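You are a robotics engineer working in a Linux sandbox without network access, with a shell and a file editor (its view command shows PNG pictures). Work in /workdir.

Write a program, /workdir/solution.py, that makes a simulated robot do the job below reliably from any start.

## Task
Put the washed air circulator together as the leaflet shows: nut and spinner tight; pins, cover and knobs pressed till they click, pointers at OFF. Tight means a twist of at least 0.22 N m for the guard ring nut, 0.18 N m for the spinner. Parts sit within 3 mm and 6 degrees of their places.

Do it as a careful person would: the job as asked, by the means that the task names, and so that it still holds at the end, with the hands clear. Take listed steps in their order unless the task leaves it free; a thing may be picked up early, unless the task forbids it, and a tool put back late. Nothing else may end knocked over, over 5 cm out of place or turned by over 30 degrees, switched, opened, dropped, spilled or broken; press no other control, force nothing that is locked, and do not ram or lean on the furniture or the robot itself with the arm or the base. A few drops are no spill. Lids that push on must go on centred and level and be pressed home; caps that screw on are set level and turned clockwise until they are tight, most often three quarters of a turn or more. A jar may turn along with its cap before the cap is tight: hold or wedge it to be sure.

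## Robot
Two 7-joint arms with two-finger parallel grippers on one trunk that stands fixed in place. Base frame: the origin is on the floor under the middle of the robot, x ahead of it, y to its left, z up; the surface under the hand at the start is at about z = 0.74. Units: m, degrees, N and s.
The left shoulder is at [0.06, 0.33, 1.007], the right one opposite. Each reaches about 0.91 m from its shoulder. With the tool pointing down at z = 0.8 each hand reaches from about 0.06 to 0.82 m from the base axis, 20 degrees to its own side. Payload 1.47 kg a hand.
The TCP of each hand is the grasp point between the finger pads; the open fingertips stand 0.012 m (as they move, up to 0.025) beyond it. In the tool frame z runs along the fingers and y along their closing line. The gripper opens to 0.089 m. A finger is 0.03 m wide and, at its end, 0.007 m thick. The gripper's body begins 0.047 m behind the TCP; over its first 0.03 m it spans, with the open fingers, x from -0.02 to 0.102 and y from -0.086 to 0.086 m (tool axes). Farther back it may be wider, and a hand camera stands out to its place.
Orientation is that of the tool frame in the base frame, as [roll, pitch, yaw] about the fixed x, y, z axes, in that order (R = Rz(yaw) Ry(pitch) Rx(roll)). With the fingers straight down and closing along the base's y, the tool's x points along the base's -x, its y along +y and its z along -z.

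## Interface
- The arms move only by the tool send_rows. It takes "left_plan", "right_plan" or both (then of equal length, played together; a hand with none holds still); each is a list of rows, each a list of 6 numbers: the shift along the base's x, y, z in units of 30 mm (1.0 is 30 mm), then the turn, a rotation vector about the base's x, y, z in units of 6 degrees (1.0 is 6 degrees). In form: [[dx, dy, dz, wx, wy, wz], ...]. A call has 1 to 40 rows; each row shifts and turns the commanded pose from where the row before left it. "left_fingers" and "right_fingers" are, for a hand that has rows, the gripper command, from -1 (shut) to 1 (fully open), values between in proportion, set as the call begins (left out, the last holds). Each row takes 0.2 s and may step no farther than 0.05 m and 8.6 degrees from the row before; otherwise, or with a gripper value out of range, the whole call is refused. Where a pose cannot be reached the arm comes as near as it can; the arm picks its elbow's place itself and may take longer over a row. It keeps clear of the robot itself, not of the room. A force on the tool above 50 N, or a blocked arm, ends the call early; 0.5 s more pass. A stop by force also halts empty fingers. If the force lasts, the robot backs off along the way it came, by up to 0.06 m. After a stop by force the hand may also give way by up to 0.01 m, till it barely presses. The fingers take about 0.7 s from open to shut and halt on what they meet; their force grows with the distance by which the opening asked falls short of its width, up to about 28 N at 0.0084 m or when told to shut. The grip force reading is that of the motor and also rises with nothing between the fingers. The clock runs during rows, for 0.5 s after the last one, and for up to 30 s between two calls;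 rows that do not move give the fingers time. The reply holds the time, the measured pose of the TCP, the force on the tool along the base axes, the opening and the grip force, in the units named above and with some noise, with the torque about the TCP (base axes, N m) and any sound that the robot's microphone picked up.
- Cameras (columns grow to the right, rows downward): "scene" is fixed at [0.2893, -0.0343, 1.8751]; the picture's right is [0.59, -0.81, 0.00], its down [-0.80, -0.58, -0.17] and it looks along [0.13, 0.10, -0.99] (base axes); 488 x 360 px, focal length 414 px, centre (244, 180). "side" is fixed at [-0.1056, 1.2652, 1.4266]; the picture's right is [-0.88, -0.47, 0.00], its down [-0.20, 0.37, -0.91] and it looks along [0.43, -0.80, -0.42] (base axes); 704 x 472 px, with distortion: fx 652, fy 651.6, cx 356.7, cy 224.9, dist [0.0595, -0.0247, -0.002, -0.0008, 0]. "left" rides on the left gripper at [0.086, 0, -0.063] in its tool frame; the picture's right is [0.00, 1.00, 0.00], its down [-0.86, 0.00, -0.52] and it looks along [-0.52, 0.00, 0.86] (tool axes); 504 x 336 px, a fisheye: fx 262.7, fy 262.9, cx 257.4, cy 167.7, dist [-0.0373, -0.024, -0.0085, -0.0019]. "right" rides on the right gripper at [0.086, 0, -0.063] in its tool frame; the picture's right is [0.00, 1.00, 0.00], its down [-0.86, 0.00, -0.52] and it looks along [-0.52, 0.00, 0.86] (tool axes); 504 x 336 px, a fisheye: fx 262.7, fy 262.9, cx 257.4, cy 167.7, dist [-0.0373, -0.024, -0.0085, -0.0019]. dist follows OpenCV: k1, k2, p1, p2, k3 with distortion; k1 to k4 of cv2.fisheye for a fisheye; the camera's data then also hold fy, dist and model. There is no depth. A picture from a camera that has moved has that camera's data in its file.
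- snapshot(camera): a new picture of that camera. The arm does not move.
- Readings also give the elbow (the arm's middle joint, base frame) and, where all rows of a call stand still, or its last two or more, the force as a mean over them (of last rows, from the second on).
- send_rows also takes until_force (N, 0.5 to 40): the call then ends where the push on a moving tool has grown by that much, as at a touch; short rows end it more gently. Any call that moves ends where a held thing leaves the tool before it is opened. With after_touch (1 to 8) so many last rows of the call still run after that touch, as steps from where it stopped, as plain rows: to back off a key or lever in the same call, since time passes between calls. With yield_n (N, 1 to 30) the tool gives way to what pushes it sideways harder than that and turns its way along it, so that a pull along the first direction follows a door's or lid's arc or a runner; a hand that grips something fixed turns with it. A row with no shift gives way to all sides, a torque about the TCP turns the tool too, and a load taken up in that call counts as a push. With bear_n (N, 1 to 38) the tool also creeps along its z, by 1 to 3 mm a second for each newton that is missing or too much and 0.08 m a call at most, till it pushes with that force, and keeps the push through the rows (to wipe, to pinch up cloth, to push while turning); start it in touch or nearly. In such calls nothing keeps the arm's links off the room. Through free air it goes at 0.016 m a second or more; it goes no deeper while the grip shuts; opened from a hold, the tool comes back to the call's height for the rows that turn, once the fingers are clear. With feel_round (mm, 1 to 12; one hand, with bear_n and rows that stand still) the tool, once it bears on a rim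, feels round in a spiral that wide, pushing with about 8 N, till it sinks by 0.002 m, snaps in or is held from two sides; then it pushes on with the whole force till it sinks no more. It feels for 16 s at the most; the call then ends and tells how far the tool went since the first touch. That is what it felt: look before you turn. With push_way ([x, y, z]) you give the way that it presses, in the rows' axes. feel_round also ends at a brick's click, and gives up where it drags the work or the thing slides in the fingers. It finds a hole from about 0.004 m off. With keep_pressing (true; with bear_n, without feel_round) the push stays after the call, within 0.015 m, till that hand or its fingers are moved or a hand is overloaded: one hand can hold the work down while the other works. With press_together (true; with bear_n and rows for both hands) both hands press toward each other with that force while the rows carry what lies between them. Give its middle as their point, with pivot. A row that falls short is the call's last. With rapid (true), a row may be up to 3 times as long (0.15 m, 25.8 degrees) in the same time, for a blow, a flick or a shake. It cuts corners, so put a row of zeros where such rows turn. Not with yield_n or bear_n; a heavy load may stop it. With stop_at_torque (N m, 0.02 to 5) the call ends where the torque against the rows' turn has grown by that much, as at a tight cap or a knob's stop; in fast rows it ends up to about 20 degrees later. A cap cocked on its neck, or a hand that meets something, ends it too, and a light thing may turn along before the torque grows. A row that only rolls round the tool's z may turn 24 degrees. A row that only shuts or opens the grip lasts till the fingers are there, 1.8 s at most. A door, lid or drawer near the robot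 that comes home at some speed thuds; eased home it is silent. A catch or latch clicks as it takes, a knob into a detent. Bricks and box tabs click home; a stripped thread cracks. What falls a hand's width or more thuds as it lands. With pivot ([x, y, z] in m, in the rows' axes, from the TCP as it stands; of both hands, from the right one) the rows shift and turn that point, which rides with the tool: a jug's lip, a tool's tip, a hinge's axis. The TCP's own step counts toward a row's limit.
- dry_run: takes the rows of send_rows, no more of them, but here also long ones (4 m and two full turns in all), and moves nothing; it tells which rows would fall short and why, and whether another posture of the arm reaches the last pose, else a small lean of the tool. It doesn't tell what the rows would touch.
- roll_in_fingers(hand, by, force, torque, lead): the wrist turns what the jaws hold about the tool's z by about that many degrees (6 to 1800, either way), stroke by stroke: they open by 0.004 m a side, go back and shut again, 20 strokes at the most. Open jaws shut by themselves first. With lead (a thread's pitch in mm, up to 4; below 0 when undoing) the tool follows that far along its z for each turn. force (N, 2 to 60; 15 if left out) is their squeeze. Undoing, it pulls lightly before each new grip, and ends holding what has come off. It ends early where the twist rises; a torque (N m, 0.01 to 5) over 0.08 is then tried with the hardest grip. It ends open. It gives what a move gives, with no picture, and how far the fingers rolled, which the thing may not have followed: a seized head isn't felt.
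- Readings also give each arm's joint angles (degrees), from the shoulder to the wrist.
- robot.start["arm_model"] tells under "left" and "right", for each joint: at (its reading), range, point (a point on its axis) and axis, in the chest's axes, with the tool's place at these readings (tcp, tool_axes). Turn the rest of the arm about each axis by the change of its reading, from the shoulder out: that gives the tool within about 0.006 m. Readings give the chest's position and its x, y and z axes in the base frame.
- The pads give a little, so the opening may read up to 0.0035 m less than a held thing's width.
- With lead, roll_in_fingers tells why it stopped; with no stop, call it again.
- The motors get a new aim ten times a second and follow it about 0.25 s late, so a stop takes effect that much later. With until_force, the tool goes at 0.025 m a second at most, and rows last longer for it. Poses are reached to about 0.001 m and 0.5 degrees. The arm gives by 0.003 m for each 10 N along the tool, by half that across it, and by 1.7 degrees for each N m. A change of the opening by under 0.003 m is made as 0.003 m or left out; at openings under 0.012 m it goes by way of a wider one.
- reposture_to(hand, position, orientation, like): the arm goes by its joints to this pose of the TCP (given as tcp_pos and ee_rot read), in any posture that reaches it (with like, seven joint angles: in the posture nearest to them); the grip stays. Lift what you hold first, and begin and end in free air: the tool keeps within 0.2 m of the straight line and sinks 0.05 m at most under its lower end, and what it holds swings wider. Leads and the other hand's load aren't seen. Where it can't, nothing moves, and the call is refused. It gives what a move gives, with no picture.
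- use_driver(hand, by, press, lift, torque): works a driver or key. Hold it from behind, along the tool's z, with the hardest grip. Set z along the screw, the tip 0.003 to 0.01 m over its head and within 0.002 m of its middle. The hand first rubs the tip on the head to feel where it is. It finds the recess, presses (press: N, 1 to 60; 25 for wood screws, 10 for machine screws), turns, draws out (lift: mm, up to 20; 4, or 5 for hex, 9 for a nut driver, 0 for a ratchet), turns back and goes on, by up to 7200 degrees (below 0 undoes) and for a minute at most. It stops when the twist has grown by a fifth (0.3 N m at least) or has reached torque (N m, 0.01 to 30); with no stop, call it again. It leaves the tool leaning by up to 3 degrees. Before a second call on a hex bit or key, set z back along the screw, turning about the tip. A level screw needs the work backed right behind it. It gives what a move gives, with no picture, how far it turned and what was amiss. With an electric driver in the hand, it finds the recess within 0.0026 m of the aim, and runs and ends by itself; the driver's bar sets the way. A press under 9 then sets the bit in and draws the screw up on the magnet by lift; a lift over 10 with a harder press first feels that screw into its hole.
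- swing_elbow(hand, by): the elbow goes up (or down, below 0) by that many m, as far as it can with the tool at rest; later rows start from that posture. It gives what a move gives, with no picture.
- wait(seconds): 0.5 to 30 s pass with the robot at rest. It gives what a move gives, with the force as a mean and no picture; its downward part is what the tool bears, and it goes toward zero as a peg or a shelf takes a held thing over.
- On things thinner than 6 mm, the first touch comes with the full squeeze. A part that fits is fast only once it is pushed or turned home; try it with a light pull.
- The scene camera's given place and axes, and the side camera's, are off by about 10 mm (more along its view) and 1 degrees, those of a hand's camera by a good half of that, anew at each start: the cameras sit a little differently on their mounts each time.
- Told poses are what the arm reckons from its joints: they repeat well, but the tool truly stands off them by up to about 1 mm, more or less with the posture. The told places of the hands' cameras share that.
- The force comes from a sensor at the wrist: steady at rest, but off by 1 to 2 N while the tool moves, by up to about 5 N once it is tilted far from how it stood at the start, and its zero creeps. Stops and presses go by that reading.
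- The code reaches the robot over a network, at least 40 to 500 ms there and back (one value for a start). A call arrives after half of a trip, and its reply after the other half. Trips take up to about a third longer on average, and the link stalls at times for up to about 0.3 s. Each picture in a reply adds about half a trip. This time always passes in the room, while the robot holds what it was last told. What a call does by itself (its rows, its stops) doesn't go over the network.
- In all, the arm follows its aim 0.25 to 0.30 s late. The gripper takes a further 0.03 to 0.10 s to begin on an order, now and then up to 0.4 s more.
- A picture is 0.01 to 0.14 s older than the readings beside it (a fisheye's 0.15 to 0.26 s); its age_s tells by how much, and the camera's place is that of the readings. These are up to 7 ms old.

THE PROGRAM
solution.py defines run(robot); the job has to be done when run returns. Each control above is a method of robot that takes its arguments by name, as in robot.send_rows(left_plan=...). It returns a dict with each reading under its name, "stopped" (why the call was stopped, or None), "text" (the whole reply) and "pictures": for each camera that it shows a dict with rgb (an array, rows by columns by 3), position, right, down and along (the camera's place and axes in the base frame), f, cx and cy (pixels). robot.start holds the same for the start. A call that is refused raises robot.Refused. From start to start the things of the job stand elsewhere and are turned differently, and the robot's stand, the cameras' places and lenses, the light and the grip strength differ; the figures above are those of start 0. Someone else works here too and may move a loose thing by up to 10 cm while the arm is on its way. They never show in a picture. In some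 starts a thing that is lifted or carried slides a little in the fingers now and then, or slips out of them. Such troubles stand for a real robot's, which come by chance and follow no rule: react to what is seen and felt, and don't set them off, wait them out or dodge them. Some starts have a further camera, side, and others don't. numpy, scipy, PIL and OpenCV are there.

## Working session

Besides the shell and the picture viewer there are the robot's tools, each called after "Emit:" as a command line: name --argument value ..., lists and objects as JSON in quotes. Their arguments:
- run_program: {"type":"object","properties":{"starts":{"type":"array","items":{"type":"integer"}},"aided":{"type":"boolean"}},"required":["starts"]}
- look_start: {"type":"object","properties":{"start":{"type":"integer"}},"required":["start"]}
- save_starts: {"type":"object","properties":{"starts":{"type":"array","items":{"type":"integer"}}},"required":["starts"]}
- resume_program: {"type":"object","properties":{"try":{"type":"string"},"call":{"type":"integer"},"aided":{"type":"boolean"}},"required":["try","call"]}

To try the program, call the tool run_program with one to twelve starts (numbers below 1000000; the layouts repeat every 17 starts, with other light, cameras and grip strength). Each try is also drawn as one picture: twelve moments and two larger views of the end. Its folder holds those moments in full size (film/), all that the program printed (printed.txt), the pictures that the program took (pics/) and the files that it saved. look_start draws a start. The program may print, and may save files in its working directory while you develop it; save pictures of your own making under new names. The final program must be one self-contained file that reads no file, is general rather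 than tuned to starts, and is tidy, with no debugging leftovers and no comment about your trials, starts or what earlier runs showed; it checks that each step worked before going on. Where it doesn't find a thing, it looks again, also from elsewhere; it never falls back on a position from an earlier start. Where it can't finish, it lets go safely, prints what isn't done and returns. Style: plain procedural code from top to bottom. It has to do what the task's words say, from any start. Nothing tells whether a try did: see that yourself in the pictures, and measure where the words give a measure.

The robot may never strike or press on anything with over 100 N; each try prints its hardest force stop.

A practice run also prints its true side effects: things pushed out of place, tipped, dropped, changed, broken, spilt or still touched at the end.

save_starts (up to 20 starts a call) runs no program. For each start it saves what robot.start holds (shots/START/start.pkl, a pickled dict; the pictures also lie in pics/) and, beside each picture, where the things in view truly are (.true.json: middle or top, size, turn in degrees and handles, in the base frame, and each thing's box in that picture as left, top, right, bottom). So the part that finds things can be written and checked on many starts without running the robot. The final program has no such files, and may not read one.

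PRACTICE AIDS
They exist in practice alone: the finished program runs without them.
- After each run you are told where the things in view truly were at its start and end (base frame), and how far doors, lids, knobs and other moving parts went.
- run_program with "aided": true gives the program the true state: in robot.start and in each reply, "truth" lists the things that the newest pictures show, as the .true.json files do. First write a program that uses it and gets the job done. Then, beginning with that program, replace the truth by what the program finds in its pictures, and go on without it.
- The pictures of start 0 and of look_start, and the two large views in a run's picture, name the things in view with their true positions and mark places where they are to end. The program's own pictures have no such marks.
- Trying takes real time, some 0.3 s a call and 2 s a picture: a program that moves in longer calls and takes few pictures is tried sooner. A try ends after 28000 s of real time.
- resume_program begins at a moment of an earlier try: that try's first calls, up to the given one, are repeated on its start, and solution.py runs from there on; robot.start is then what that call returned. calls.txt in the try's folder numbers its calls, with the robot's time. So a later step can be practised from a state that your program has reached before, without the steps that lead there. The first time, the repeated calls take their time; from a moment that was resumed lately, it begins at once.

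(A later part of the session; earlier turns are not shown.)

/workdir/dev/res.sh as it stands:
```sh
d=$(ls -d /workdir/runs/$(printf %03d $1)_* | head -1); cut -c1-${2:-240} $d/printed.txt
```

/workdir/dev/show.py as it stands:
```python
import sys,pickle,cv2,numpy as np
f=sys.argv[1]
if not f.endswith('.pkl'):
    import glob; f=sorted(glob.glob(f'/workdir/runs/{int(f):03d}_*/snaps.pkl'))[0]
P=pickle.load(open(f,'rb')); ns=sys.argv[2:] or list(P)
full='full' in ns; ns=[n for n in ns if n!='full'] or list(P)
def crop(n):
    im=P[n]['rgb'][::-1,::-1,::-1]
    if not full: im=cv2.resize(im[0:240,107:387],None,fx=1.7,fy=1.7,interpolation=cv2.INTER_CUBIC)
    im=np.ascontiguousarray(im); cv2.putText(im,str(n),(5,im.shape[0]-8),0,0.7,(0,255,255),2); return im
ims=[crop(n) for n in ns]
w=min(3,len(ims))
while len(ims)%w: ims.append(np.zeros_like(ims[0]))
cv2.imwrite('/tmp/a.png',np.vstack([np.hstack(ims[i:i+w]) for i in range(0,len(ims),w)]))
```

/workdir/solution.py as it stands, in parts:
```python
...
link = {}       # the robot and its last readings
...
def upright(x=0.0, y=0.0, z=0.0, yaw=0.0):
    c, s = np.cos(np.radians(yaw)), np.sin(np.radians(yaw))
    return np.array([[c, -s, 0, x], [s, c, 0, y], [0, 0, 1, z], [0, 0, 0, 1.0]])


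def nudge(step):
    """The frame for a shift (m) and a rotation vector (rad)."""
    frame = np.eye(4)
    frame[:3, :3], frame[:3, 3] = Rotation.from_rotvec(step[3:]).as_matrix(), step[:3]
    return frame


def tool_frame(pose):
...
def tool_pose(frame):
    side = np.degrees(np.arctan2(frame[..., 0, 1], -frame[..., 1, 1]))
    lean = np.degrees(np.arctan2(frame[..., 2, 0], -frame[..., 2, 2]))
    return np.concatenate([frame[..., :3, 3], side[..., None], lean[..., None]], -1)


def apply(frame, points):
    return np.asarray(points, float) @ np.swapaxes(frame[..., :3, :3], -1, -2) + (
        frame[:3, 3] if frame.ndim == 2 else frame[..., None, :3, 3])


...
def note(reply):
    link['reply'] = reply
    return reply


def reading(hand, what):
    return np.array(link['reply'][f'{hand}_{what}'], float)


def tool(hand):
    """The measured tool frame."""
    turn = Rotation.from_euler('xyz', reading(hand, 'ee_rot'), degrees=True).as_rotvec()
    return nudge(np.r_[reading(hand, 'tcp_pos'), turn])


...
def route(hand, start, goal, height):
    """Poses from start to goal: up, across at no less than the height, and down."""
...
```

Emit:
run_program --starts '[0,3,9,14]' --aided true

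```text
start 0: the program crashed; ended at 77 s after 39 calls; force stops 0; side effects: none; picture: runs/017_start0/film.png
truly, at the start (base frame, m): fan body middle [0.445, 0.14, 0.82], turned -90.0 degrees; rear guard middle [0.477, 0.487, 0.764], turned -90.0 degrees; fan impeller middle [0.369, 0.341, 0.757], turned -90.0 degrees; front guard middle [0.483, -0.203, 0.771], turned -90.0 degrees; guard ring nut middle [0.545, -0.03, 0.751], turned -90.0 degrees; spinner middle [0.463, -0.045, 0.753], turned -95.0 degrees; centre cover middle [0.398, -0.03, 0.753], turned -90.0 degrees; locking pin middle [0.293, -0.158, 0.753], turned 59.0 degrees; locking pin middle [0.322, -0.234, 0.751], turned -13.0 degrees; locking pin middle [0.342, -0.276, 0.751], turned -55.0 degrees; control knob middle [0.346, 0.0, 0.752], turned -90.0 degrees; control knob middle [0.312, -0.109, 0.752], turned -136.0 degrees; guard tray middle [0.44, -0.145, 0.75], turned -90.0 degrees; fan leaflet middle [0.705, -0.01, 0.873], turned -90.0 degrees; blade tray middle [0.44, 0.425, 0.746], turned -90.0 degrees
truly, at the end (base frame, m): fan body middle [0.445, 0.14, 0.82], turned -90.0 degrees; rear guard middle [0.477, 0.487, 0.764], turned -90.0 degrees; fan impeller middle [0.369, 0.341, 0.757], turned -90.0 degrees; front guard middle [0.483, -0.203, 0.771], turned -90.0 degrees; guard ring nut middle [0.545, -0.03, 0.751], turned -90.0 degrees; spinner middle [0.463, -0.045, 0.753], turned -95.0 degrees; centre cover middle [0.398, -0.03, 0.753], turned -90.0 degrees; locking pin middle [0.293, -0.158, 0.753], turned 59.0 degrees; locking pin middle [0.322, -0.234, 0.751], turned -13.0 degrees; locking pin middle [0.342, -0.276, 0.751], turned -55.0 degrees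; control knob middle [0.346, 0.0, 0.752], turned -90.0 degrees; control knob middle [0.312, -0.109, 0.752], turned -136.0 degrees; guard tray middle [0.44, -0.145, 0.75], turned -90.0 degrees; blade tray middle [0.44, 0.425, 0.746], turned -90.0 degrees; fan leaflet middle [0.705, -0.01, 0.873], turned -90.0 degrees
truly, parts that move: socket bar switch turns from -6 (shut) to 6 (open) degrees: -6 at the start, -6 to -6 on the way, -6 at the end
, -0.2491, 1.2891] model 0.278 0 0  []
Rcal3 61.0 [0.421, 0.121, 0.947, 51.126, 15.0] [-63.5, -35.4, 102.6, 108.1, 45.3, 54.7, -28.9] [0.0258, -0.1469, 1.239] model 0.468 0 0  []
Rcal4 64.9 [0.395, 0.126, 0.945, -13.742, 24.8] [-53.3, -60.9, 90.1, 103.8, 44.7, 64.4, 43.2] [-0.051, -0.0931, 1.149] model 0.486 25 -81  []
Rcal5 69.6 [0.437, 0.06, 0.933, -73.8, -10.0] [-72.1, -51.8, 90.8, 104.1, 62.8, 82.4, 79.6] [0.0389, -0.094, 1.188] model 0.476 9 -114  []
swing [-72.1 -51.8  90.8 104.1  62.8  82.4  79.6] [-128.4  -12.5  170.5  108.7   13.4   55.3  108.9] 72.5
Rsurvey0 76.7 [0.381, -0.019, 0.948, 23.795, 24.201] [-102.3, 18.3, 149.5, 143.7, -34.8, 34.2, 48.8] [0.076, -0.384, 1.2991] model 0.316 13 -30 stopped in row 17 (right hand): the arm was blocked (forearm on something outside); the commanded pose is now the measured one ['the right forearm leant on something, up to 41 N']
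Traceback (most recent call last):
  File "solution.py", line 304, in run
    look(h,'Rsurvey0',np.r_[b+[-0.07,-0.15],0.75],0.30,0,31)
    ~~~~^^^^^^^^^^^^^^^^^^^^^^^^^^^^^^^^^^^^^^^^^^^^^^^^^^^^
  File "solution.py", line 281, in look
    if any('leant' in k for k in link['reply']): raise SystemError(link['reply']['text'])
                                                 ^^^^^^^^^^^^^^^^^^^^^^^^^^^^^^^^^^^^^^^^
SystemError: time_s: 76.7
left_tcp_pos: [0.3601, 0.4491, 1.0009]
left_ee_rot: [179.9, -10.1, 20.3]
left_wrist_force: [0.0, 0.2, -0.3]
left_torque: [-0.03, 0.01, 0.0]
left_opening: 0.0888
left_grip_force: 0.0
left_joint angles: [-11.8, -39.7, -8.3, 147.9, -6.3, 61.4, 4.1]
left_elbow: [-0.0851, 0.307, 1.2661]
right_tcp_pos: [0.3807, -0.0194, 0.9475]
right_ee_rot: [179.5, -24.2, 24.0]
right_wrist_force: [-0.2, -0.3, 0.7]
right_torque: [0.03, 0.01, 0.03]
right_opening: 0.0888
right_grip_force: 0.0
right_joint angles: [-102.3, 18.3, 149.5, 143.7, -34.8, 34.2, 48.8]
right_elbow: [0.076, -0.384, 1.2991]
right joints allow a turn about the tool's z of: [130.0, -240.0]
the right forearm leant on something, up to 41 N
chest position: [0.0, 0.0004, 1.0069]
chest axes: [[1.0, 0.0, 0.0001], [0.0, 1.0, -0.0004], [-0.0001, 0.0004, 1.0]]
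stops so far: 1
stopped in row 17 (right hand): the arm was blocked (forearm on something outside); the commanded pose is now the measured one

start 3: the program ran to its end; ended at 102 s after 61 calls; force stops 0; side effects: none; picture: runs/017_start3/film.png
truly, at the start (base frame, m): fan body middle [0.692, 0.145, 0.82], turned -90.0 degrees; rear guard middle [0.727, 0.487, 0.764], turned -90.0 degrees; fan impeller middle [0.619, 0.341, 0.757], turned -90.0 degrees; front guard middle [0.729, -0.198, 0.771], turned -90.0 degrees; guard ring nut middle [0.792, -0.025, 0.751], turned -90.0 degrees; spinner middle [0.707, -0.054, 0.753], turned 100.0 degrees; centre cover middle [0.652, -0.066, 0.753], turned 173.0 degrees; locking pin middle [0.544, -0.159, 0.751], turned 75.0 degrees; locking pin middle [0.566, -0.205, 0.76], turned -90.0 degrees; locking pin middle [0.546, -0.285, 0.751], turned 92.0 degrees; control knob middle [0.611, 0.002, 0.752], turned -59.0 degrees; control knob middle [0.549, -0.106, 0.752], turned -122.0 degrees; guard tray middle [0.686, -0.14, 0.75], turned -90.0 degrees
truly, at the end (base frame, m): fan body middle [0.692, 0.145, 0.82], turned -90.0 degrees; rear guard middle [0.727, 0.487, 0.764], turned -90.0 degrees; fan impeller middle [0.619, 0.341, 0.757], turned -90.0 degrees; front guard middle [0.729, -0.198, 0.771], turned -90.0 degrees; guard ring nut middle [0.792, -0.025, 0.751], turned -90.0 degrees; spinner middle [0.707, -0.054, 0.753], turned 100.0 degrees; centre cover middle [0.652, -0.066, 0.753], turned 173.0 degrees; locking pin middle [0.544, -0.159, 0.751], turned 75.0 degrees; locking pin middle [0.566, -0.205, 0.76], turned -90.0 degrees; locking pin middle [0.546, -0.285, 0.751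], turned 92.0 degrees; control knob middle [0.611, 0.002, 0.752], turned -59.0 degrees; control knob middle [0.549, -0.106, 0.752], turned -122.0 degrees; guard tray middle [0.686, -0.14, 0.75], turned -90.0 degrees; fan leaflet middle [0.955, -0.01, 0.873], turned -90.0 degrees; blade tray middle [0.69, 0.425, 0.746], turned -90.0 degrees
truly, parts that move: socket bar switch turns from -6 (shut) to 6 (open) degrees: -6 at the start, -6 to -6 on the way, -6 at the end
.2, 44.9, -20.7, 78.5, -112.6] [0.2621, -0.1568, 1.1398] model 0.637 9 120  []
Rcal1 49.9 [0.656, 0.089, 0.946, 101.642, 25.0] [20.0, 55.0, 19.1, 44.7, 8.4, 73.8, -73.3] [0.307, -0.2221, 1.1339] model 0.637 24 69  []
Rcal2 53.2 [0.609, 0.082, 0.929, 37.071, 45.1] [43.0, 25.0, -3.6, 112.1, 22.5, -2.2, -19.4] [0.188, -0.215, 1.2499] model 0.460 0 0  []
Rcal3 55.4 [0.663, 0.122, 0.948, 36.874, 15.0] [43.2, 54.1, -15.0, 44.8, 13.3, 67.3, -4.6] [0.2641, -0.1571, 1.138] model 0.637 0 0  []
Rcal4 58.6 [0.63, 0.124, 0.946, -28.043, 25.2] [59.9, 57.8, -35.4, 44.6, 6.0, 73.7, 68.4] [0.222, -0.1109, 1.1271] model 0.638 25 -69  []
Rcal5 61.9 [0.659, 0.055, 0.935, -88.317, -10.0] [41.1, 55.7, -28.3, 43.5, 32.6, 81.2, 109.1] [0.278, -0.172, 1.1341] model 0.637 9 -120  []
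swing [ 41.1  55.7 -28.3  43.5  32.6  81.2 109.1] [ 41.1  55.7 -28.3  43.6  32.6  81.2 109.1] 63.4
Rsurvey0 68.1 [0.613, -0.024, 0.951, 28.991, 31.001] [44.5, 15.1, -15.9, 114.2, 8.7, 20.5, -6.2] [0.1589, -0.2529, 1.277] model 0.455 1 0  []
Rsurvey1 70.7 [0.608, -0.212, 0.95, 12.197, 31.1] [36.8, 2.5, -24.6, 130.4, 2.7, 16.2, -2.1] [0.1211, -0.3109, 1.2979] model 0.386 0 0  []
Rfront0 75.8 [0.728, -0.224, 0.893, -113.7, -0.0] [26.9, 51.7, -33.9, 58.8, 26.9, 76.4, 111.1] [0.3029, -0.2401, 1.1541] model 0.615 0 -123  []
Rfront1 79.0 [0.724, -0.176, 0.894, -54.085, 25.0] [44.9, 46.8, -37.7, 75.5, 3.2, 56.7, 71.3] [0.254, -0.182, 1.177] model 0.583 25 -78  []
Rfront2 82.3 [0.746, -0.197, 0.897, 11.247, 10.1] [18.8, 42.5, -11.9, 71.0, 9.3, 57.2, -4.9] [0.2869, -0.2639, 1.1881] model 0.593 0 0  []
Rfront3 85.5 [0.733, -0.224, 0.894, 76.115, 25.0] [-6.3, 41.2, 12.3, 75.7, 18.8, 57.7, -83.0] [0.2911, -0.3441, 1.1942] model 0.581 24 78  []
Rfront4 88.7 [0.719, -0.178, 0.894, 136.3, 0.2] [5.9, 47.6, 12.6, 60.1, -9.5, 73.2, -119.1] [0.3081, -0.2931, 1.1669] model 0.615 0 123  []
swing [   5.9   47.6   12.6   60.1   -9.5   73.2 -119.1] [   5.9   47.6   12.6   60.1   -9.5   73.2 -119. ] 89.9
Rpins0 92.2 [0.581, -0.187, 0.832, 106.517, 9.8] [1.7, 23.7, 11.4, 109.9, 7.0, 47.8, -99.0] [0.2249, -0.315, 1.254] model 0.472 10 99  []
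Rpins1 96.4 [0.566, -0.265, 0.832, 6.8, 9.7] [15.8, 13.3, -8.4, 128.0, 3.7, 29.2, -2.2] [0.1761, -0.305, 1.28] model 0.397 1 0  []
Rknobs 99.2 [0.58, -0.048, 0.841, 28.2, 9.7] [27.5, 25.3, 1.1, 108.0, -0.9, 37.1, 0.9] [0.2128, -0.249, 1.25] model 0.479 0 0  []
Rnut 101.7 [0.746, -0.034, 0.838, 23.132, 19.8] [24.8, 50.1, -2.1, 71.0, 1.9, 39.2, -0.7] [0.295, -0.2231, 1.1551] model 0.593 0 0  []

start 9: the program ran to its end; ended at 103 s after 63 calls; force stops 0; side effects: none; picture: runs/017_start9/film.png
truly, at the start (base frame, m): fan body middle [0.695, 0.09, 0.82], turned -90.0 degrees; rear guard middle [0.727, 0.437, 0.764], turned -90.0 degrees; fan impeller middle [0.619, 0.291, 0.757], turned -90.0 degrees; front guard middle [0.733, -0.253, 0.771], turned -90.0 degrees; guard ring nut middle [0.795, -0.08, 0.751], turned -90.0 degrees; spinner middle [0.72, -0.08, 0.753], turned -90.0 degrees; centre cover middle [0.652, -0.116, 0.753], turned -135.0 degrees; locking pin middle [0.57, -0.215, 0.76], turned -90.0 degrees; locking pin middle [0.552, -0.247, 0.751], turned 42.0 degrees; locking pin middle [0.528, -0.361, 0.747], turned -139.0 degrees; control knob middle [0.577, -0.08, 0.752], turned -90.0 degrees; control knob middle [0.577, -0.145, 0.752], turned -90.0 degrees; guard tray middle [0.69, -0.195, 0.75], turned -90.0 degrees
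truly, at the end (base frame, m): fan body middle [0.695, 0.09, 0.82], turned -90.0 degrees; rear guard middle [0.727, 0.437, 0.764], turned -90.0 degrees; fan impeller middle [0.619, 0.291, 0.757], turned -90.0 degrees; front guard middle [0.685, -0.245, 0.771], turned -89.0 degrees; guard ring nut middle [0.795, -0.08, 0.751], turned -90.0 degrees; spinner middle [0.72, -0.08, 0.753], turned -90.0 degrees; centre cover middle [0.652, -0.116, 0.753], turned -135.0 degrees; locking pin middle [0.57, -0.215, 0.76], turned -90.0 degrees; locking pin middle [0.554, -0.248, 0.751], turned -42.0 degrees; locking pin middle [0.528, -0.361, 0.747], turned -139.0 degrees; control knob middle [0.577, -0.08, 0.752], turned -90.0 degrees; control knob middle [0.577, -0.145, 0.752], turned -90.0 degrees; guard tray middle [0.69, -0.195, 0.75], turned -90.0 degrees; fan leaflet middle [0.973, -0.054, 0.873], turned -87.0 degrees; blade tray middle [0.69, 0.375, 0.746], turned -90.0 degrees
truly, parts that move: socket bar switch turns from -6 (shut) to 6 (open) degrees: -6 at the start, -6 to -6 on the way, -6 at the end
.9] [34.9, 45.8, 9.7, 57.4, -16.4, 73.1, -112.8] [0.257, -0.1821, 1.1739] model 0.619 9 120  []
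Rcal1 53.5 [0.672, 0.044, 0.947, 98.5, 25.0] [17.3, 50.1, 14.0, 52.3, 13.8, 71.4, -76.4] [0.3018, -0.241, 1.1559] model 0.627 24 72  []
Rcal2 56.7 [0.607, 0.029, 0.93, 33.459, 44.9] [40.6, 20.1, -3.1, 118.9, 30.7, -4.4, -27.0] [0.176, -0.2349, 1.264] model 0.428 0 0  []
Rcal3 58.8 [0.669, 0.07, 0.95, 33.4, 14.7] [46.4, 46.0, -23.4, 60.3, 19.3, 62.1, -8.6] [0.2441, -0.1678, 1.176] model 0.614 0 0  []
Rcal4 61.9 [0.646, 0.082, 0.947, -31.558, 24.9] [62.5, 55.3, -43.5, 53.3, 12.1, 70.5, 65.7] [0.2129, -0.1139, 1.142] model 0.626 24 -72  []
Rcal5 65.0 [0.666, 0.006, 0.935, -91.517, -9.8] [46.2, 51.5, -40.5, 55.7, 40.5, 79.4, 103.3] [0.261, -0.1702, 1.158] model 0.619 9 -120  []
swing [ 46.2  51.5 -40.5  55.7  40.5  79.4 103.3] [ 33.2  45.6 -12.8  58.2  18.9  73.  111.1] 66.4
Rsurvey0 71.0 [0.614, -0.076, 0.952, 24.3, 30.8] [24.7, 10.5, -0.1, 119.4, -0.4, 19.2, 0.7] [0.1561, -0.286, 1.2849] model 0.434 0 0  []
Rsurvey1 73.5 [0.611, -0.265, 0.952, 6.852, 31.0] [14.8, 1.0, -8.0, 131.6, 0.8, 16.4, -0.7] [0.1169, -0.3219, 1.2991] model 0.381 0 0  []
Rfront0 78.4 [0.728, -0.278, 0.895, -118.6, -0.1] [14.3, 46.3, -17.1, 62.8, 13.0, 72.6, 116.9] [0.3028, -0.284, 1.1729] model 0.609 0 -123  []
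Rfront1 81.5 [0.727, -0.23, 0.895, -58.558, 25.1] [27.9, 40.2, -17.7, 78.3, -15.2, 56.4, 81.2] [0.2679, -0.2381, 1.199] model 0.574 25 -78  []
Rfront2 84.6 [0.748, -0.252, 0.898, 6.5, 10.1] [2.6, 40.4, 5.8, 73.7, -4.6, 55.9, 2.3] [0.2889, -0.3142, 1.196] model 0.587 0 0  []
Rfront3 87.7 [0.732, -0.278, 0.896, 71.215, 25.2] [-23.6, 42.5, 30.3, 78.8, 4.9, 55.1, -75.4] [0.2828, -0.398, 1.1928] model 0.574 25 78  []
Rfront4 90.8 [0.722, -0.231, 0.895, 131.5, 0.0] [-7.9, 48.2, 28.9, 63.0, -21.9, 73.7, -112.8] [0.31, -0.3391, 1.168] model 0.609 0 123  []
swing [  -7.9   48.2   28.9   63.   -21.9   73.7 -112.8] [  -3.8   46.6   21.2   63.4  -15.9   72.5 -115.5] 92.0
Rpins0 94.2 [0.582, -0.242, 0.831, 100.783, 9.9] [-12.9, 22.9, 20.7, 112.8, 2.7, 46.3, -96.3] [0.2189, -0.347, 1.258] model 0.461 11 99  []
Rpins1 98.3 [0.569, -0.32, 0.831, 1.1, 10.0] [1.2, 13.0, -0.1, 128.4, 0.0, 28.6, 0.1] [0.177, -0.3279, 1.2809] model 0.395 0 0  []
Rknobs 101.1 [0.584, -0.103, 0.84, 23.3, 9.7] [15.1, 22.1, 8.8, 113.3, -5.7, 35.2, 4.1] [0.211, -0.281, 1.2592] model 0.458 0 0  []
Rnut 103.4 [0.749, -0.087, 0.838, 19.532, 19.8] [15.2, 46.4, 5.8, 77.7, -6.9, 36.3, 3.8] [0.2982, -0.26, 1.1709] model 0.576 0 0  []

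start 14: the program ran to its end; ended at 113 s after 62 calls; force stops 0; side effects: none; picture: runs/017_start14/film.png
truly, at the start (base frame, m): fan body middle [0.695, 0.09, 0.82], turned -90.0 degrees; rear guard middle [0.727, 0.437, 0.764], turned -90.0 degrees; fan impeller middle [0.619, 0.291, 0.757], turned -90.0 degrees; front guard middle [0.733, -0.253, 0.771], turned -90.0 degrees; guard ring nut middle [0.795, -0.08, 0.751], turned -90.0 degrees; spinner middle [0.736, -0.092, 0.753], turned -4.0 degrees; centre cover middle [0.645, -0.057, 0.753], turned 52.0 degrees; locking pin middle [0.608, -0.222, 0.751], turned -41.0 degrees; locking pin middle [0.604, -0.259, 0.751], turned -62.0 degrees; locking pin middle [0.585, -0.293, 0.751], turned 112.0 degrees; control knob middle [0.549, -0.008, 0.748], turned -15.0 degrees; control knob middle [0.601, -0.163, 0.752], turned 35.0 degrees; guard tray middle [0.69, -0.195, 0.75], turned -90.0 degrees
truly, at the end (base frame, m): fan body middle [0.695, 0.09, 0.82], turned -90.0 degrees; rear guard middle [0.727, 0.437, 0.764], turned -90.0 degrees; fan impeller middle [0.619, 0.291, 0.757], turned -90.0 degrees; front guard middle [0.733, -0.253, 0.771], turned -90.0 degrees; guard ring nut middle [0.795, -0.08, 0.751], turned -90.0 degrees; spinner middle [0.736, -0.092, 0.753], turned -4.0 degrees; centre cover middle [0.645, -0.057, 0.753], turned 52.0 degrees; locking pin middle [0.608, -0.222, 0.751], turned -41.0 degrees; locking pin middle [0.604, -0.259, 0.751], turned -62.0 degrees; locking pin middle [0.585, -0.293, 0.751], turned 112.0 degrees; control knob middle [0.549, -0.008, 0.748], turned -15.0 degrees; control knob middle [0.601, -0.163, 0.752], turned 35.0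 degrees; guard tray middle [0.69, -0.195, 0.75], turned -90.0 degrees; fan leaflet middle [0.979, -0.056, 0.873], turned -88.0 degrees; blade tray middle [0.69, 0.375, 0.746], turned -90.0 degrees
truly, parts that move: socket bar switch turns from -6 (shut) to 6 (open) degrees: -6 at the start, -6 to -6 on the way, -6 at the end
-7.1, 57.9, -3.9, 71.4, -117.8] [0.2409, -0.1632, 1.174] model 0.619 9 120  []
Rcal1 54.7 [0.673, 0.046, 0.945, 98.516, 24.7] [26.9, 50.4, -5.6, 50.7, 29.2, 74.1, -81.9] [0.293, -0.217, 1.1539] model 0.628 24 72  []
Rcal2 58.3 [0.608, 0.03, 0.929, 33.288, 45.0] [49.7, 21.6, -10.8, 115.6, 50.6, -2.3, -43.5] [0.168, -0.2172, 1.26] model 0.430 0 0  []
Rcal3 61.0 [0.67, 0.071, 0.947, 33.374, 14.8] [51.2, 48.5, -32.8, 59.4, 27.4, 63.6, -11.7] [0.238, -0.1541, 1.1679] model 0.614 0 0  []
Rcal4 64.6 [0.648, 0.084, 0.946, -31.758, 24.8] [65.2, 59.6, -53.4, 51.1, 22.2, 72.7, 62.4] [0.211, -0.1039, 1.1279] model 0.628 24 -72  []
Rcal5 68.2 [0.667, 0.009, 0.934, -91.547, -10.1] [48.5, 54.8, -48.4, 53.8, 47.8, 82.5, 101.7] [0.2609, -0.1619, 1.147] model 0.621 9 -120  []
swing [ 48.5  54.8 -48.4  53.8  47.8  82.5 101.7] [ 40.1  48.9 -26.7  55.1  30.2  76.7 107.2] 70.1
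Rsurvey0 74.8 [0.616, -0.082, 0.948, 24.16, 31.301] [38.0, 11.1, -14.0, 119.9, 8.3, 18.2, -6.1] [0.152, -0.2739, 1.285] model 0.431 1 0  []
Rsurvey1 77.9 [0.613, -0.27, 0.948, 6.361, 31.401] [28.9, 1.8, -22.6, 131.7, 3.9, 15.3, -3.2] [0.1201, -0.3201, 1.2981] model 0.380 1 0  []
Rfront0 83.4 [0.732, -0.283, 0.891, -119.001, 0.4] [21.6, 50.5, -32.1, 60.6, 24.8, 75.3, 112.1] [0.3069, -0.262, 1.159] model 0.613 0 -123  []
Rfront1 87.0 [0.73, -0.235, 0.892, -58.829, 25.301] [39.0, 44.4, -34.9, 78.6, -0.5, 54.5, 73.3] [0.2618, -0.2051, 1.186] model 0.574 25 -78  []
Rfront2 90.6 [0.75, -0.257, 0.895, 5.936, 10.3] [11.9, 41.1, -8.8, 73.4, 7.3, 55.7, -3.7] [0.2889, -0.2901, 1.193] model 0.587 0 0  []
Rfront3 94.3 [0.735, -0.284, 0.892, 70.986, 25.4] [-13.8, 40.8, 15.4, 77.3, 17.2, 56.9, -82.3] [0.2861, -0.371, 1.196] model 0.577 25 78  []
Rfront4 97.9 [0.725, -0.236, 0.891, 130.901, 0.4] [-0.8, 47.1, 15.4, 61.8, -11.5, 72.8, -117.6] [0.3091, -0.32, 1.169] model 0.612 0 123  []
swing [  -0.8   47.1   15.4   61.8  -11.5   72.8 -117.6] [  -0.8   47.1   15.4   61.8  -11.5   72.8 -117.6] 99.5
Rpins0 101.9 [0.582, -0.242, 0.831, 101.0, 9.6] [-7.4, 22.3, 14.8, 112.6, 5.5, 46.6, -98.4] [0.2181, -0.337, 1.2589] model 0.462 10 99  []
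Rpins1 106.5 [0.569, -0.32, 0.831, 1.017, 9.6] [6.2, 13.3, -5.1, 128.1, 2.5, 29.1, -1.7] [0.1781, -0.3223, 1.28] model 0.396 0 0  []
Rknobs 109.7 [0.583, -0.103, 0.841, 23.5, 9.6] [19.3, 21.9, 4.4, 113.3, -2.8, 35.3, 1.9] [0.208, -0.2741, 1.259] model 0.458 0 0  []
Rnut 112.6 [0.748, -0.088, 0.838, 19.6, 19.8] [17.4, 46.1, 2.7, 78.1, -2.9, 36.1, 1.4] [0.295, -0.254, 1.172] model 0.576 0 0  []
```

```bash
cd /workdir; ls runs; for i in 17 19; do sh dev/res.sh $i 230; done
```

```text
002_start0
003_start0
004_start0
005_start0
006_start0
007_start0
008_start0
009_start0
010_start0
011_start0
012_start0
013_start0
014_start0
015_start0
016_start0
017_start0
017_start14
017_start3
017_start9
park 3.9 [0.38, -0.29, 1.0, 90.117, 10.0] [3.9, -30.8, -3.0, 140.4, 9.0, 70.4, -91.7] [-0.044, -0.3401, 1.286] model 0.339 10 90  []
Lcal0 8.4 [0.416, 0.122, 0.942, -150.7, 0.2] [26.8, -9.2, 3.3, 131.1, 0.7, 58.2, -121.0] [0.0632, 0.3249, 1.3049] model 0.383 1 -120  []
Lcal1 13.0 [0.451, 0.178, 0.942, -91.05, 29.9] [17.2, -10.4, -8.7, 136.5, 35.0, 55.0, -103.3] [0.0601, 0.3381, 1.3052] model 0.352 31 -93  []
Lcal2 16.8 [0.428, 0.152, 0.946, -26.115, 25.1] [2.3, -27.6, 25.0, 154.0, 23.3, 27.8, -17.3] [-0.0341, 0.3119, 1.2889] model 0.269 0 0  []
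Lcal3 19.3 [0.474, 0.129, 0.945, -26.009, 5.1] [-7.5, -4.7, 32.7, 126.4, 3.3, 52.5, -2.7] [0.084, 0.3051, 1.3028] model 0.404 0 0  []
Lcal4 23.2 [0.421, 0.117, 0.944, 39.05, 30.0] [-24.9, -27.0, 64.3, 138.5, -6.8, 47.0, 81.8] [-0.0219, 0.2401, 1.278] model 0.352 31 93  []
Lcal5 27.9 [0.444, 0.179, 0.943, 99.0, -0.1] [-37.7, -17.2, 55.6, 130.9, 16.4, 59.9, 107.2] [0.04, 0.2601, 1.2961] model 0.382 1 120  []
swing [-37.7 -17.2  55.6 130.9  16.4  59.9 107.2] [-25.4 -13.4  44.5 131.1  10.9  58.8 111.6] 29.9
Lsurvey 33.9 [0.428, 0.425, 0.954, 14.677, 26.201] [-13.1, -34.0, -1.3, 159.6, -2.6, 28.2, 2.2] [-0.057, 0.304, 1.2791] model 0.244 1 0  []
Limp 36.7 [0.378, 0.341, 0.87, 2.101, 0.2] [-4.1, -21.4, 2.4, 155.5, 0.7, 45.8, -0.2] [0.0019, 0.324, 1.299] model 0.265 1 0  []
Lrear 40.9 [0.468, 0.477, 0.87, 80.904, 15.0] [-25.4, -1.9, 10.5, 138.4, -21.5, 39.5, 82.1] [0.1019, 0.3391, 1.302] model 0.347 16 75  []
Rcal0 48.8 [0.357, 0.124, 0.933, 176.1, -10.0] [34.1, 14.0, 28.2, 108.3, -18.9, 56.4, -104.6] [0.142, -0.2441, 1.2801] model 0.476 9 114  []
Rcal1 53.5 [0.432, 0.099, 0.945, 116.315, 25.1] [18.8, 16.3, 24.6, 106.1, 21.7, 53.8, -86.4] [0.1739, -0.2679, 1.2749] model 0.485 25 81  []
Rcal2 58.0 [0.374, 0.063, 0.928, 51.329, 45.1] [-24.5, -17.1, 84.4, 138.6, 105.6, 6.4, -87.9] [0.0081, -0.2491, 1.2891] model 0.278 0 0  []
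Rcal3 61.0 [0.421, 0.121, 0.947, 51.126, 15.0] [-63.5, -35.4, 102.6, 108.1, 45.3, 54.7, -28.9] [0.0258, -0.1469, 1.239] model 0.468 0 0  []
Rcal4 64.9 [0.395, 0.126, 0.945, -13.742, 24.8] [-53.3, -60.9, 90.1, 103.8, 44.7, 64.4, 43.2] [-0.051, -0.0931, 1.149] model 0.486 25 -81  []
Rcal5 69.6 [0.437, 0.06, 0.933, -73.8, -10.0] [-72.1, -51.8, 90.8, 104.1, 62.8, 82.4, 79.6] [0.0389, -0.094, 1.188] model 0.476 9 -114  []
swing [-72.1 -51.8  90.8 104.1  62.8  82.4  79.6] [-128.4  -12.5  170.5  108.7   13.4   55.3  108.9] 72.5
Rsurvey0 76.7 [0.381, -0.019, 0.948, 23.795, 24.201] [-102.3, 18.3, 149.5, 143.7, -34.8, 34.2, 48.8] [0.076, -0.384, 1.2991] model 0.316 13 -30 stopped in row 17 (right hand): the arm was blocked (forearm on something outside); th
Traceback (most recent call last):
  File "solution.py", line 304, in run
    look(h,'Rsurvey0',np.r_[b+[-0.07,-0.15],0.75],0.30,0,31)
    ~~~~^^^^^^^^^^^^^^^^^^^^^^^^^^^^^^^^^^^^^^^^^^^^^^^^^^^^
  File "solution.py", line 281, in look
    if any('leant' in k for k in link['reply']): raise SystemError(link['reply']['text'])
                                                 ^^^^^^^^^^^^^^^^^^^^^^^^^^^^^^^^^^^^^^^^
SystemError: time_s: 76.7
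left_tcp_pos: [0.3601, 0.4491, 1.0009]
left_ee_rot: [179.9, -10.1, 20.3]
left_wrist_force: [0.0, 0.2, -0.3]
left_torque: [-0.03, 0.01, 0.0]
left_opening: 0.0888
left_grip_force: 0.0
left_joint angles: [-11.8, -39.7, -8.3, 147.9, -6.3, 61.4, 4.1]
left_elbow: [-0.0851, 0.307, 1.2661]
right_tcp_pos: [0.3807, -0.0194, 0.9475]
right_ee_rot: [179.5, -24.2, 24.0]
right_wrist_force: [-0.2, -0.3, 0.7]
right_torque: [0.03, 0.01, 0.03]
right_opening: 0.0888
right_grip_force: 0.0
right_joint angles: [-102.3, 18.3, 149.5, 143.7, -34.8, 34.2, 48.8]
right_elbow: [0.076, -0.384, 1.2991]
right joints allow a turn about the tool's z of: [130.0, -240.0]
the right forearm leant on something, up to 41 N
chest position: [0.0, 0.0004, 1.0069]
chest axes: [[1.0, 0.0, 0.0001], [0.0, 1.0, -0.0004], [-0.0001, 0.0004, 1.0]]
stops so far: 1
stopped in row 17 (right hand): the arm was blocked (forearm on something outside); the commanded pose is now the measured onels: cannot access '/workdir/runs/019_*': No such file or directory
cut: /printed.txt: No such file or directory
```

```bash
cd /workdir; cat > dev/sim1.py <<'E'
import pickle,numpy as np,types,sys
sys.path.insert(0,'/workdir')
import solution as s
from scipy.spatial.transform import Rotation
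def chain(hand,q):
    st=s.link['robot'].start; m=st['arm_model'][hand]; F=s.upright(*st['chest position']); P=[];A=[]
    for i in range(7):
        a=np.array(m['axis'][i]); a/=np.linalg.norm(a); p=np.array(m['point'][i])
        P.append(s.apply(F,p)); A.append(F[:3,:3]@a)
        F=F@s.upright(*p)@s.nudge(np.r_[0,0,0,a*np.radians(q[i]-m['at'][i])])@s.upright(*-p)
    T=s.upright(*m['tcp']); T[:3,:3]=np.array(m['tool_axes']).T
    return F@T,np.array(P),np.array(A)
def track(hand,q,frames,W=np.ones(7),sub=3):
    q=np.array(q,float)
    for G in frames:
        for k in range(sub):
            T,P,A=chain(hand,q); J=np.c_[np.cross(A,T[:3,3]-P),A].T
            e=np.r_[(G-T)[:3,3],Rotation.from_matrix(G[:3,:3]@T[:3,:3].T).as_rotvec()]/(sub-k)
            q+=np.degrees(W*(np.linalg.pinv(J*W)@e))
    return q
for S in (0,3,14):
    st=pickle.load(open(f'/workdir/shots/{S}/start.pkl','rb')); s.link['robot']=types.SimpleNamespace(start=st)
    P=pickle.load(open(f'/workdir/runs/017_start{S}/snaps.pkl','rb')); ns=list(P)
    for a,b in zip(ns,ns[1:]):
        h=P[a]['hand']
        if h!=P[b]['hand'] or b[1:] in('survey','survey0','pins0','tart_right','ark'): continue
        s.note(P[a]['read']); A=s.tool_pose(s.tool(h)); qa=s.reading(h,'joint angles')
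        s.note(P[b]['read']); B=s.tool_pose(s.tool(h)); qb=s.reading(h,'joint angles')
        fr=s.tool_frame(s.route(h,A,B,min(A[2],B[2])))
        q=track(h,qa,fr); print(S,a,b,'q3 %.0f -> %.0f  sim %.0f'%(qa[2],qb[2],q[2]),np.round(q-qb).tolist())
E
python dev/sim1.py
```

```text
0 Lcal0 Lcal1 q3 3 -> -9  sim -9 [0.0, 0.0, -0.0, -0.0, -0.0, 0.0, -0.0]
0 Lcal1 Lcal2 q3 -9 -> 25  sim 25 [-0.0, -0.0, 0.0, -0.0, 1.0, 0.0, -1.0]
0 Lcal2 Lcal3 q3 25 -> 33  sim 33 [-0.0, -0.0, 0.0, 0.0, 0.0, -0.0, -0.0]
0 Lcal3 Lcal4 q3 33 -> 64  sim 64 [0.0, 0.0, -0.0, -0.0, -1.0, 0.0, 0.0]
0 Lcal4 Lcal5 q3 64 -> 56  sim 57 [-2.0, -1.0, 1.0, -0.0, 1.0, 0.0, -1.0]
0 Lsurvey Limp q3 -1 -> 2  sim 2 [0.0, -0.0, -0.0, 0.0, 0.0, -0.0, -1.0]
0 Limp Lrear q3 2 -> 10  sim 11 [-0.0, -0.0, 0.0, 0.0, 0.0, -0.0, -0.0]
0 Rcal0 Rcal1 q3 28 -> 25  sim 24 [0.0, 0.0, -0.0, -0.0, 0.0, 0.0, 0.0]
0 Rcal1 Rcal2 q3 25 -> 84  sim -14 [93.0, 19.0, -98.0, -13.0, 61.0, -15.0, -77.0]
0 Rcal2 Rcal3 q3 84 -> 103  sim 103 [0.0, 0.0, 0.0, 0.0, -0.0, -0.0, -0.0]
0 Rcal3 Rcal4 q3 103 -> 90  sim 90 [0.0, -1.0, -0.0, 0.0, 1.0, 0.0, -0.0]
0 Rcal4 Rcal5 q3 90 -> 91  sim 91 [0.0, 0.0, 0.0, 0.0, -0.0, -0.0, 0.0]
3 Lcal0 Lcal1 q3 -22 -> -23  sim -23 [0.0, -0.0, -0.0, 0.0, -0.0, -0.0, -0.0]
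3 Lcal1 Lcal2 q3 -23 -> -14  sim -17 [2.0, 0.0, -2.0, 0.0, 0.0, 0.0, 0.0]
3 Lcal2 Lcal3 q3 -14 -> -40  sim -38 [-0.0, -0.0, 1.0, 0.0, -2.0, -0.0, 1.0]
3 Lcal3 Lcal4 q3 -40 -> -70  sim -69 [-0.0, -1.0, 1.0, 0.0, -1.0, -0.0, 0.0]
3 Lcal4 Lcal5 q3 -70 -> -64  sim -64 [-0.0, 0.0, -0.0, -1.0, 0.0, 1.0, -0.0]
3 Lsurvey Limp q3 -7 -> -4  sim -4 [-0.0, -0.0, -0.0, -0.0, 0.0, 0.0, -0.0]
3 Limp Lrear q3 -4 -> -23  sim -23 [0.0, 0.0, -0.0, 0.0, 0.0, -0.0, -0.0]
3 Rcal0 Rcal1 q3 14 -> 19  sim 19 [-0.0, -1.0, -0.0, 1.0, 0.0, -1.0, -0.0]
3 Rcal1 Rcal2 q3 19 -> -4  sim -4 [1.0, 0.0, -0.0, -0.0, 1.0, 0.0, -1.0]
3 Rcal2 Rcal3 q3 -4 -> -15  sim -15 [0.0, -0.0, -0.0, 1.0, 0.0, -0.0, -0.0]
3 Rcal3 Rcal4 q3 -15 -> -35  sim -37 [1.0, -0.0, -2.0, 1.0, 1.0, -0.0, -0.0]
3 Rcal4 Rcal5 q3 -35 -> -28  sim -30 [1.0, -0.0, -2.0, 1.0, 1.0, 0.0, -0.0]
3 Rsurvey0 Rsurvey1 q3 -16 -> -25  sim -26 [1.0, -0.0, -1.0, 0.0, 1.0, 0.0, -0.0]
3 Rsurvey1 Rfront0 q3 -25 -> -34  sim -32 [-1.0, -1.0, 2.0, 0.0, -2.0, -1.0, 1.0]
3 Rfront0 Rfront1 q3 -34 -> -38  sim -36 [-1.0, -1.0, 1.0, 0.0, -2.0, -0.0, 1.0]
3 Rfront1 Rfront2 q3 -38 -> -12  sim -13 [0.0, 0.0, -1.0, -0.0, 1.0, 0.0, -1.0]
3 Rfront2 Rfront3 q3 -12 -> 12  sim 11 [1.0, 0.0, -1.0, -0.0, 1.0, 1.0, -0.0]
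3 Rfront3 Rfront4 q3 12 -> 13  sim 12 [0.0, 0.0, -1.0, -0.0, 0.0, 0.0, -0.0]
3 Rpins0 Rpins1 q3 11 -> -8  sim -9 [1.0, 0.0, -1.0, -0.0, 0.0, 0.0, -0.0]
3 Rpins1 Rknobs q3 -8 -> 1  sim 0 [1.0, -0.0, -1.0, -0.0, 0.0, -0.0, -0.0]
3 Rknobs Rnut q3 1 -> -2  sim -0 [-1.0, -0.0, 2.0, 0.0, -2.0, -0.0, 1.0]
14 Lcal0 Lcal1 q3 -15 -> -15  sim -14 [-0.0, -0.0, 0.0, 0.0, -0.0, -0.0, 0.0]
14 Lcal1 Lcal2 q3 -15 -> -10  sim -12 [2.0, 0.0, -2.0, -0.0, 1.0, 0.0, -1.0]
14 Lcal2 Lcal3 q3 -10 -> -36  sim -37 [1.0, 0.0, -1.0, 0.0, 1.0, 0.0, -0.0]
14 Lcal3 Lcal4 q3 -36 -> -64  sim -65 [0.0, 0.0, -1.0, 0.0, 1.0, 0.0, -0.0]
14 Lcal4 Lcal5 q3 -64 -> -58  sim -58 [-0.0, -0.0, 0.0, -0.0, -0.0, 0.0, 0.0]
14 Lsurvey Limp q3 -21 -> -17  sim -17 [0.0, 0.0, -0.0, -0.0, 0.0, 0.0, -0.0]
14 Limp Lrear q3 -17 -> -34  sim -35 [1.0, -0.0, -1.0, 0.0, 1.0, -0.0, -0.0]
14 Rcal0 Rcal1 q3 -7 -> -6  sim -3 [-1.0, -0.0, 3.0, -0.0, -2.0, -0.0, 1.0]
14 Rcal1 Rcal2 q3 -6 -> -11  sim -12 [1.0, 0.0, -1.0, -0.0, 2.0, 0.0, -2.0]
14 Rcal2 Rcal3 q3 -11 -> -33  sim -34 [0.0, 0.0, -1.0, 0.0, 1.0, 0.0, -0.0]
14 Rcal3 Rcal4 q3 -33 -> -53  sim -53 [-0.0, 0.0, -0.0, -0.0, 0.0, 0.0, -0.0]
14 Rcal4 Rcal5 q3 -53 -> -48  sim -47 [-0.0, -1.0, 1.0, 1.0, -1.0, -1.0, 0.0]
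14 Rsurvey0 Rsurvey1 q3 -14 -> -23  sim -24 [2.0, -0.0, -2.0, 0.0, -1.0, -0.0, 1.0]
14 Rsurvey1 Rfront0 q3 -23 -> -32  sim -30 [-1.0, -1.0, 2.0, 0.0, -2.0, -1.0, 1.0]
14 Rfront0 Rfront1 q3 -32 -> -35  sim -34 [-1.0, -0.0, 1.0, -0.0, -1.0, 1.0, 0.0]
14 Rfront1 Rfront2 q3 -35 -> -9  sim -10 [1.0, 0.0, -1.0, 0.0, 0.0, -0.0, -0.0]
14 Rfront2 Rfront3 q3 -9 -> 15  sim 15 [0.0, -0.0, -0.0, 0.0, 0.0, -0.0, -0.0]
14 Rfront3 Rfront4 q3 15 -> 15  sim 15 [0.0, -0.0, -0.0, 0.0, 0.0, -0.0, -0.0]
14 Rpins0 Rpins1 q3 15 -> -5  sim -6 [1.0, -0.0, -0.0, -0.0, -0.0, 0.0, 0.0]
14 Rpins1 Rknobs q3 -5 -> 4  sim 4 [0.0, -0.0, -0.0, 0.0, 0.0, 0.0, -0.0]
14 Rknobs Rnut q3 4 -> 3  sim 2 [0.0, -0.0, -0.0, -0.0, 0.0, 0.0, -0.0]
```

```bash
cd /workdir; python dev/show.py runs/017_start14/snaps.pkl full start_left Lcal0 Lcal2 Lcal4 Lsurvey Limp Rcal0 Rcal3 Rsurvey0 Rsurvey1 Rfront2 Rpins0 Rpins1 Rknobs Rnut; python - <<'E'
import pickle,numpy as np
from scipy.spatial.transform import Rotation as R
for S in (3,14):
  P=pickle.load(open(f'/workdir/runs/017_start{S}/snaps.pkl','rb'))
  for H in ('left','right'):
    L=[]
    for n,p in P.items():
        h=p['hand']; r=p['read']
        if h!=H: continue
        Rt=R.from_euler('xyz',r[h+'_ee_rot'],degrees=True).as_matrix()
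        L.append(np.r_[Rt.T@(p['position']-np.array(r[h+'_tcp_pos'])),Rt.T@p['along'],Rt.T@p['right']])
    print(S,H,np.mean(L,0).round(5),np.std(L,0).round(5))
print(p['position'],p['along'],p['age_s'],p['f'],p['cx'],p['cy'],p['dist'])
E
```

```text
3 left [ 8.6230e-02 -2.0000e-05 -6.3600e-02 -5.1719e-01 -5.0000e-05  8.5589e-01
 -2.4000e-04  9.9998e-01 -1.2000e-04] [2.4e-04 2.5e-04 2.6e-04 4.6e-04 5.0e-04 2.7e-04 3.7e-04 4.0e-05 4.8e-04]
3 right [ 8.60300e-02 -3.00000e-05 -6.28300e-02 -5.17380e-01 -1.80000e-04
  8.55770e-01 -2.00000e-04  1.00001e+00  8.00000e-05] [3.0e-04 2.4e-04 1.6e-04 6.1e-04 5.6e-04 3.5e-04 4.9e-04 4.0e-05 7.0e-04]
14 left [ 8.62500e-02  1.20000e-04 -6.34800e-02 -5.17130e-01 -4.30000e-04
  8.55920e-01 -1.11000e-03  1.00002e+00 -1.70000e-04] [3.7e-04 3.3e-04 2.3e-04 4.7e-04 7.1e-04 2.6e-04 5.1e-04 5.0e-05 6.8e-04]
14 right [ 8.6180e-02 -7.0000e-05 -6.2610e-02 -5.1720e-01 -3.9000e-04  8.5588e-01
 -8.8000e-04  9.9999e-01 -7.0000e-05] [3.2e-04 3.1e-04 2.2e-04 5.4e-04 5.5e-04 3.3e-04 5.5e-04 4.0e-05 5.6e-04]
[ 0.8044 -0.0675  0.9261] [-0.1848 -0.0648 -0.9806] 0.179 262.7 257.4 167.7 [-0.0373 -0.024  -0.0085 -0.0019]
```

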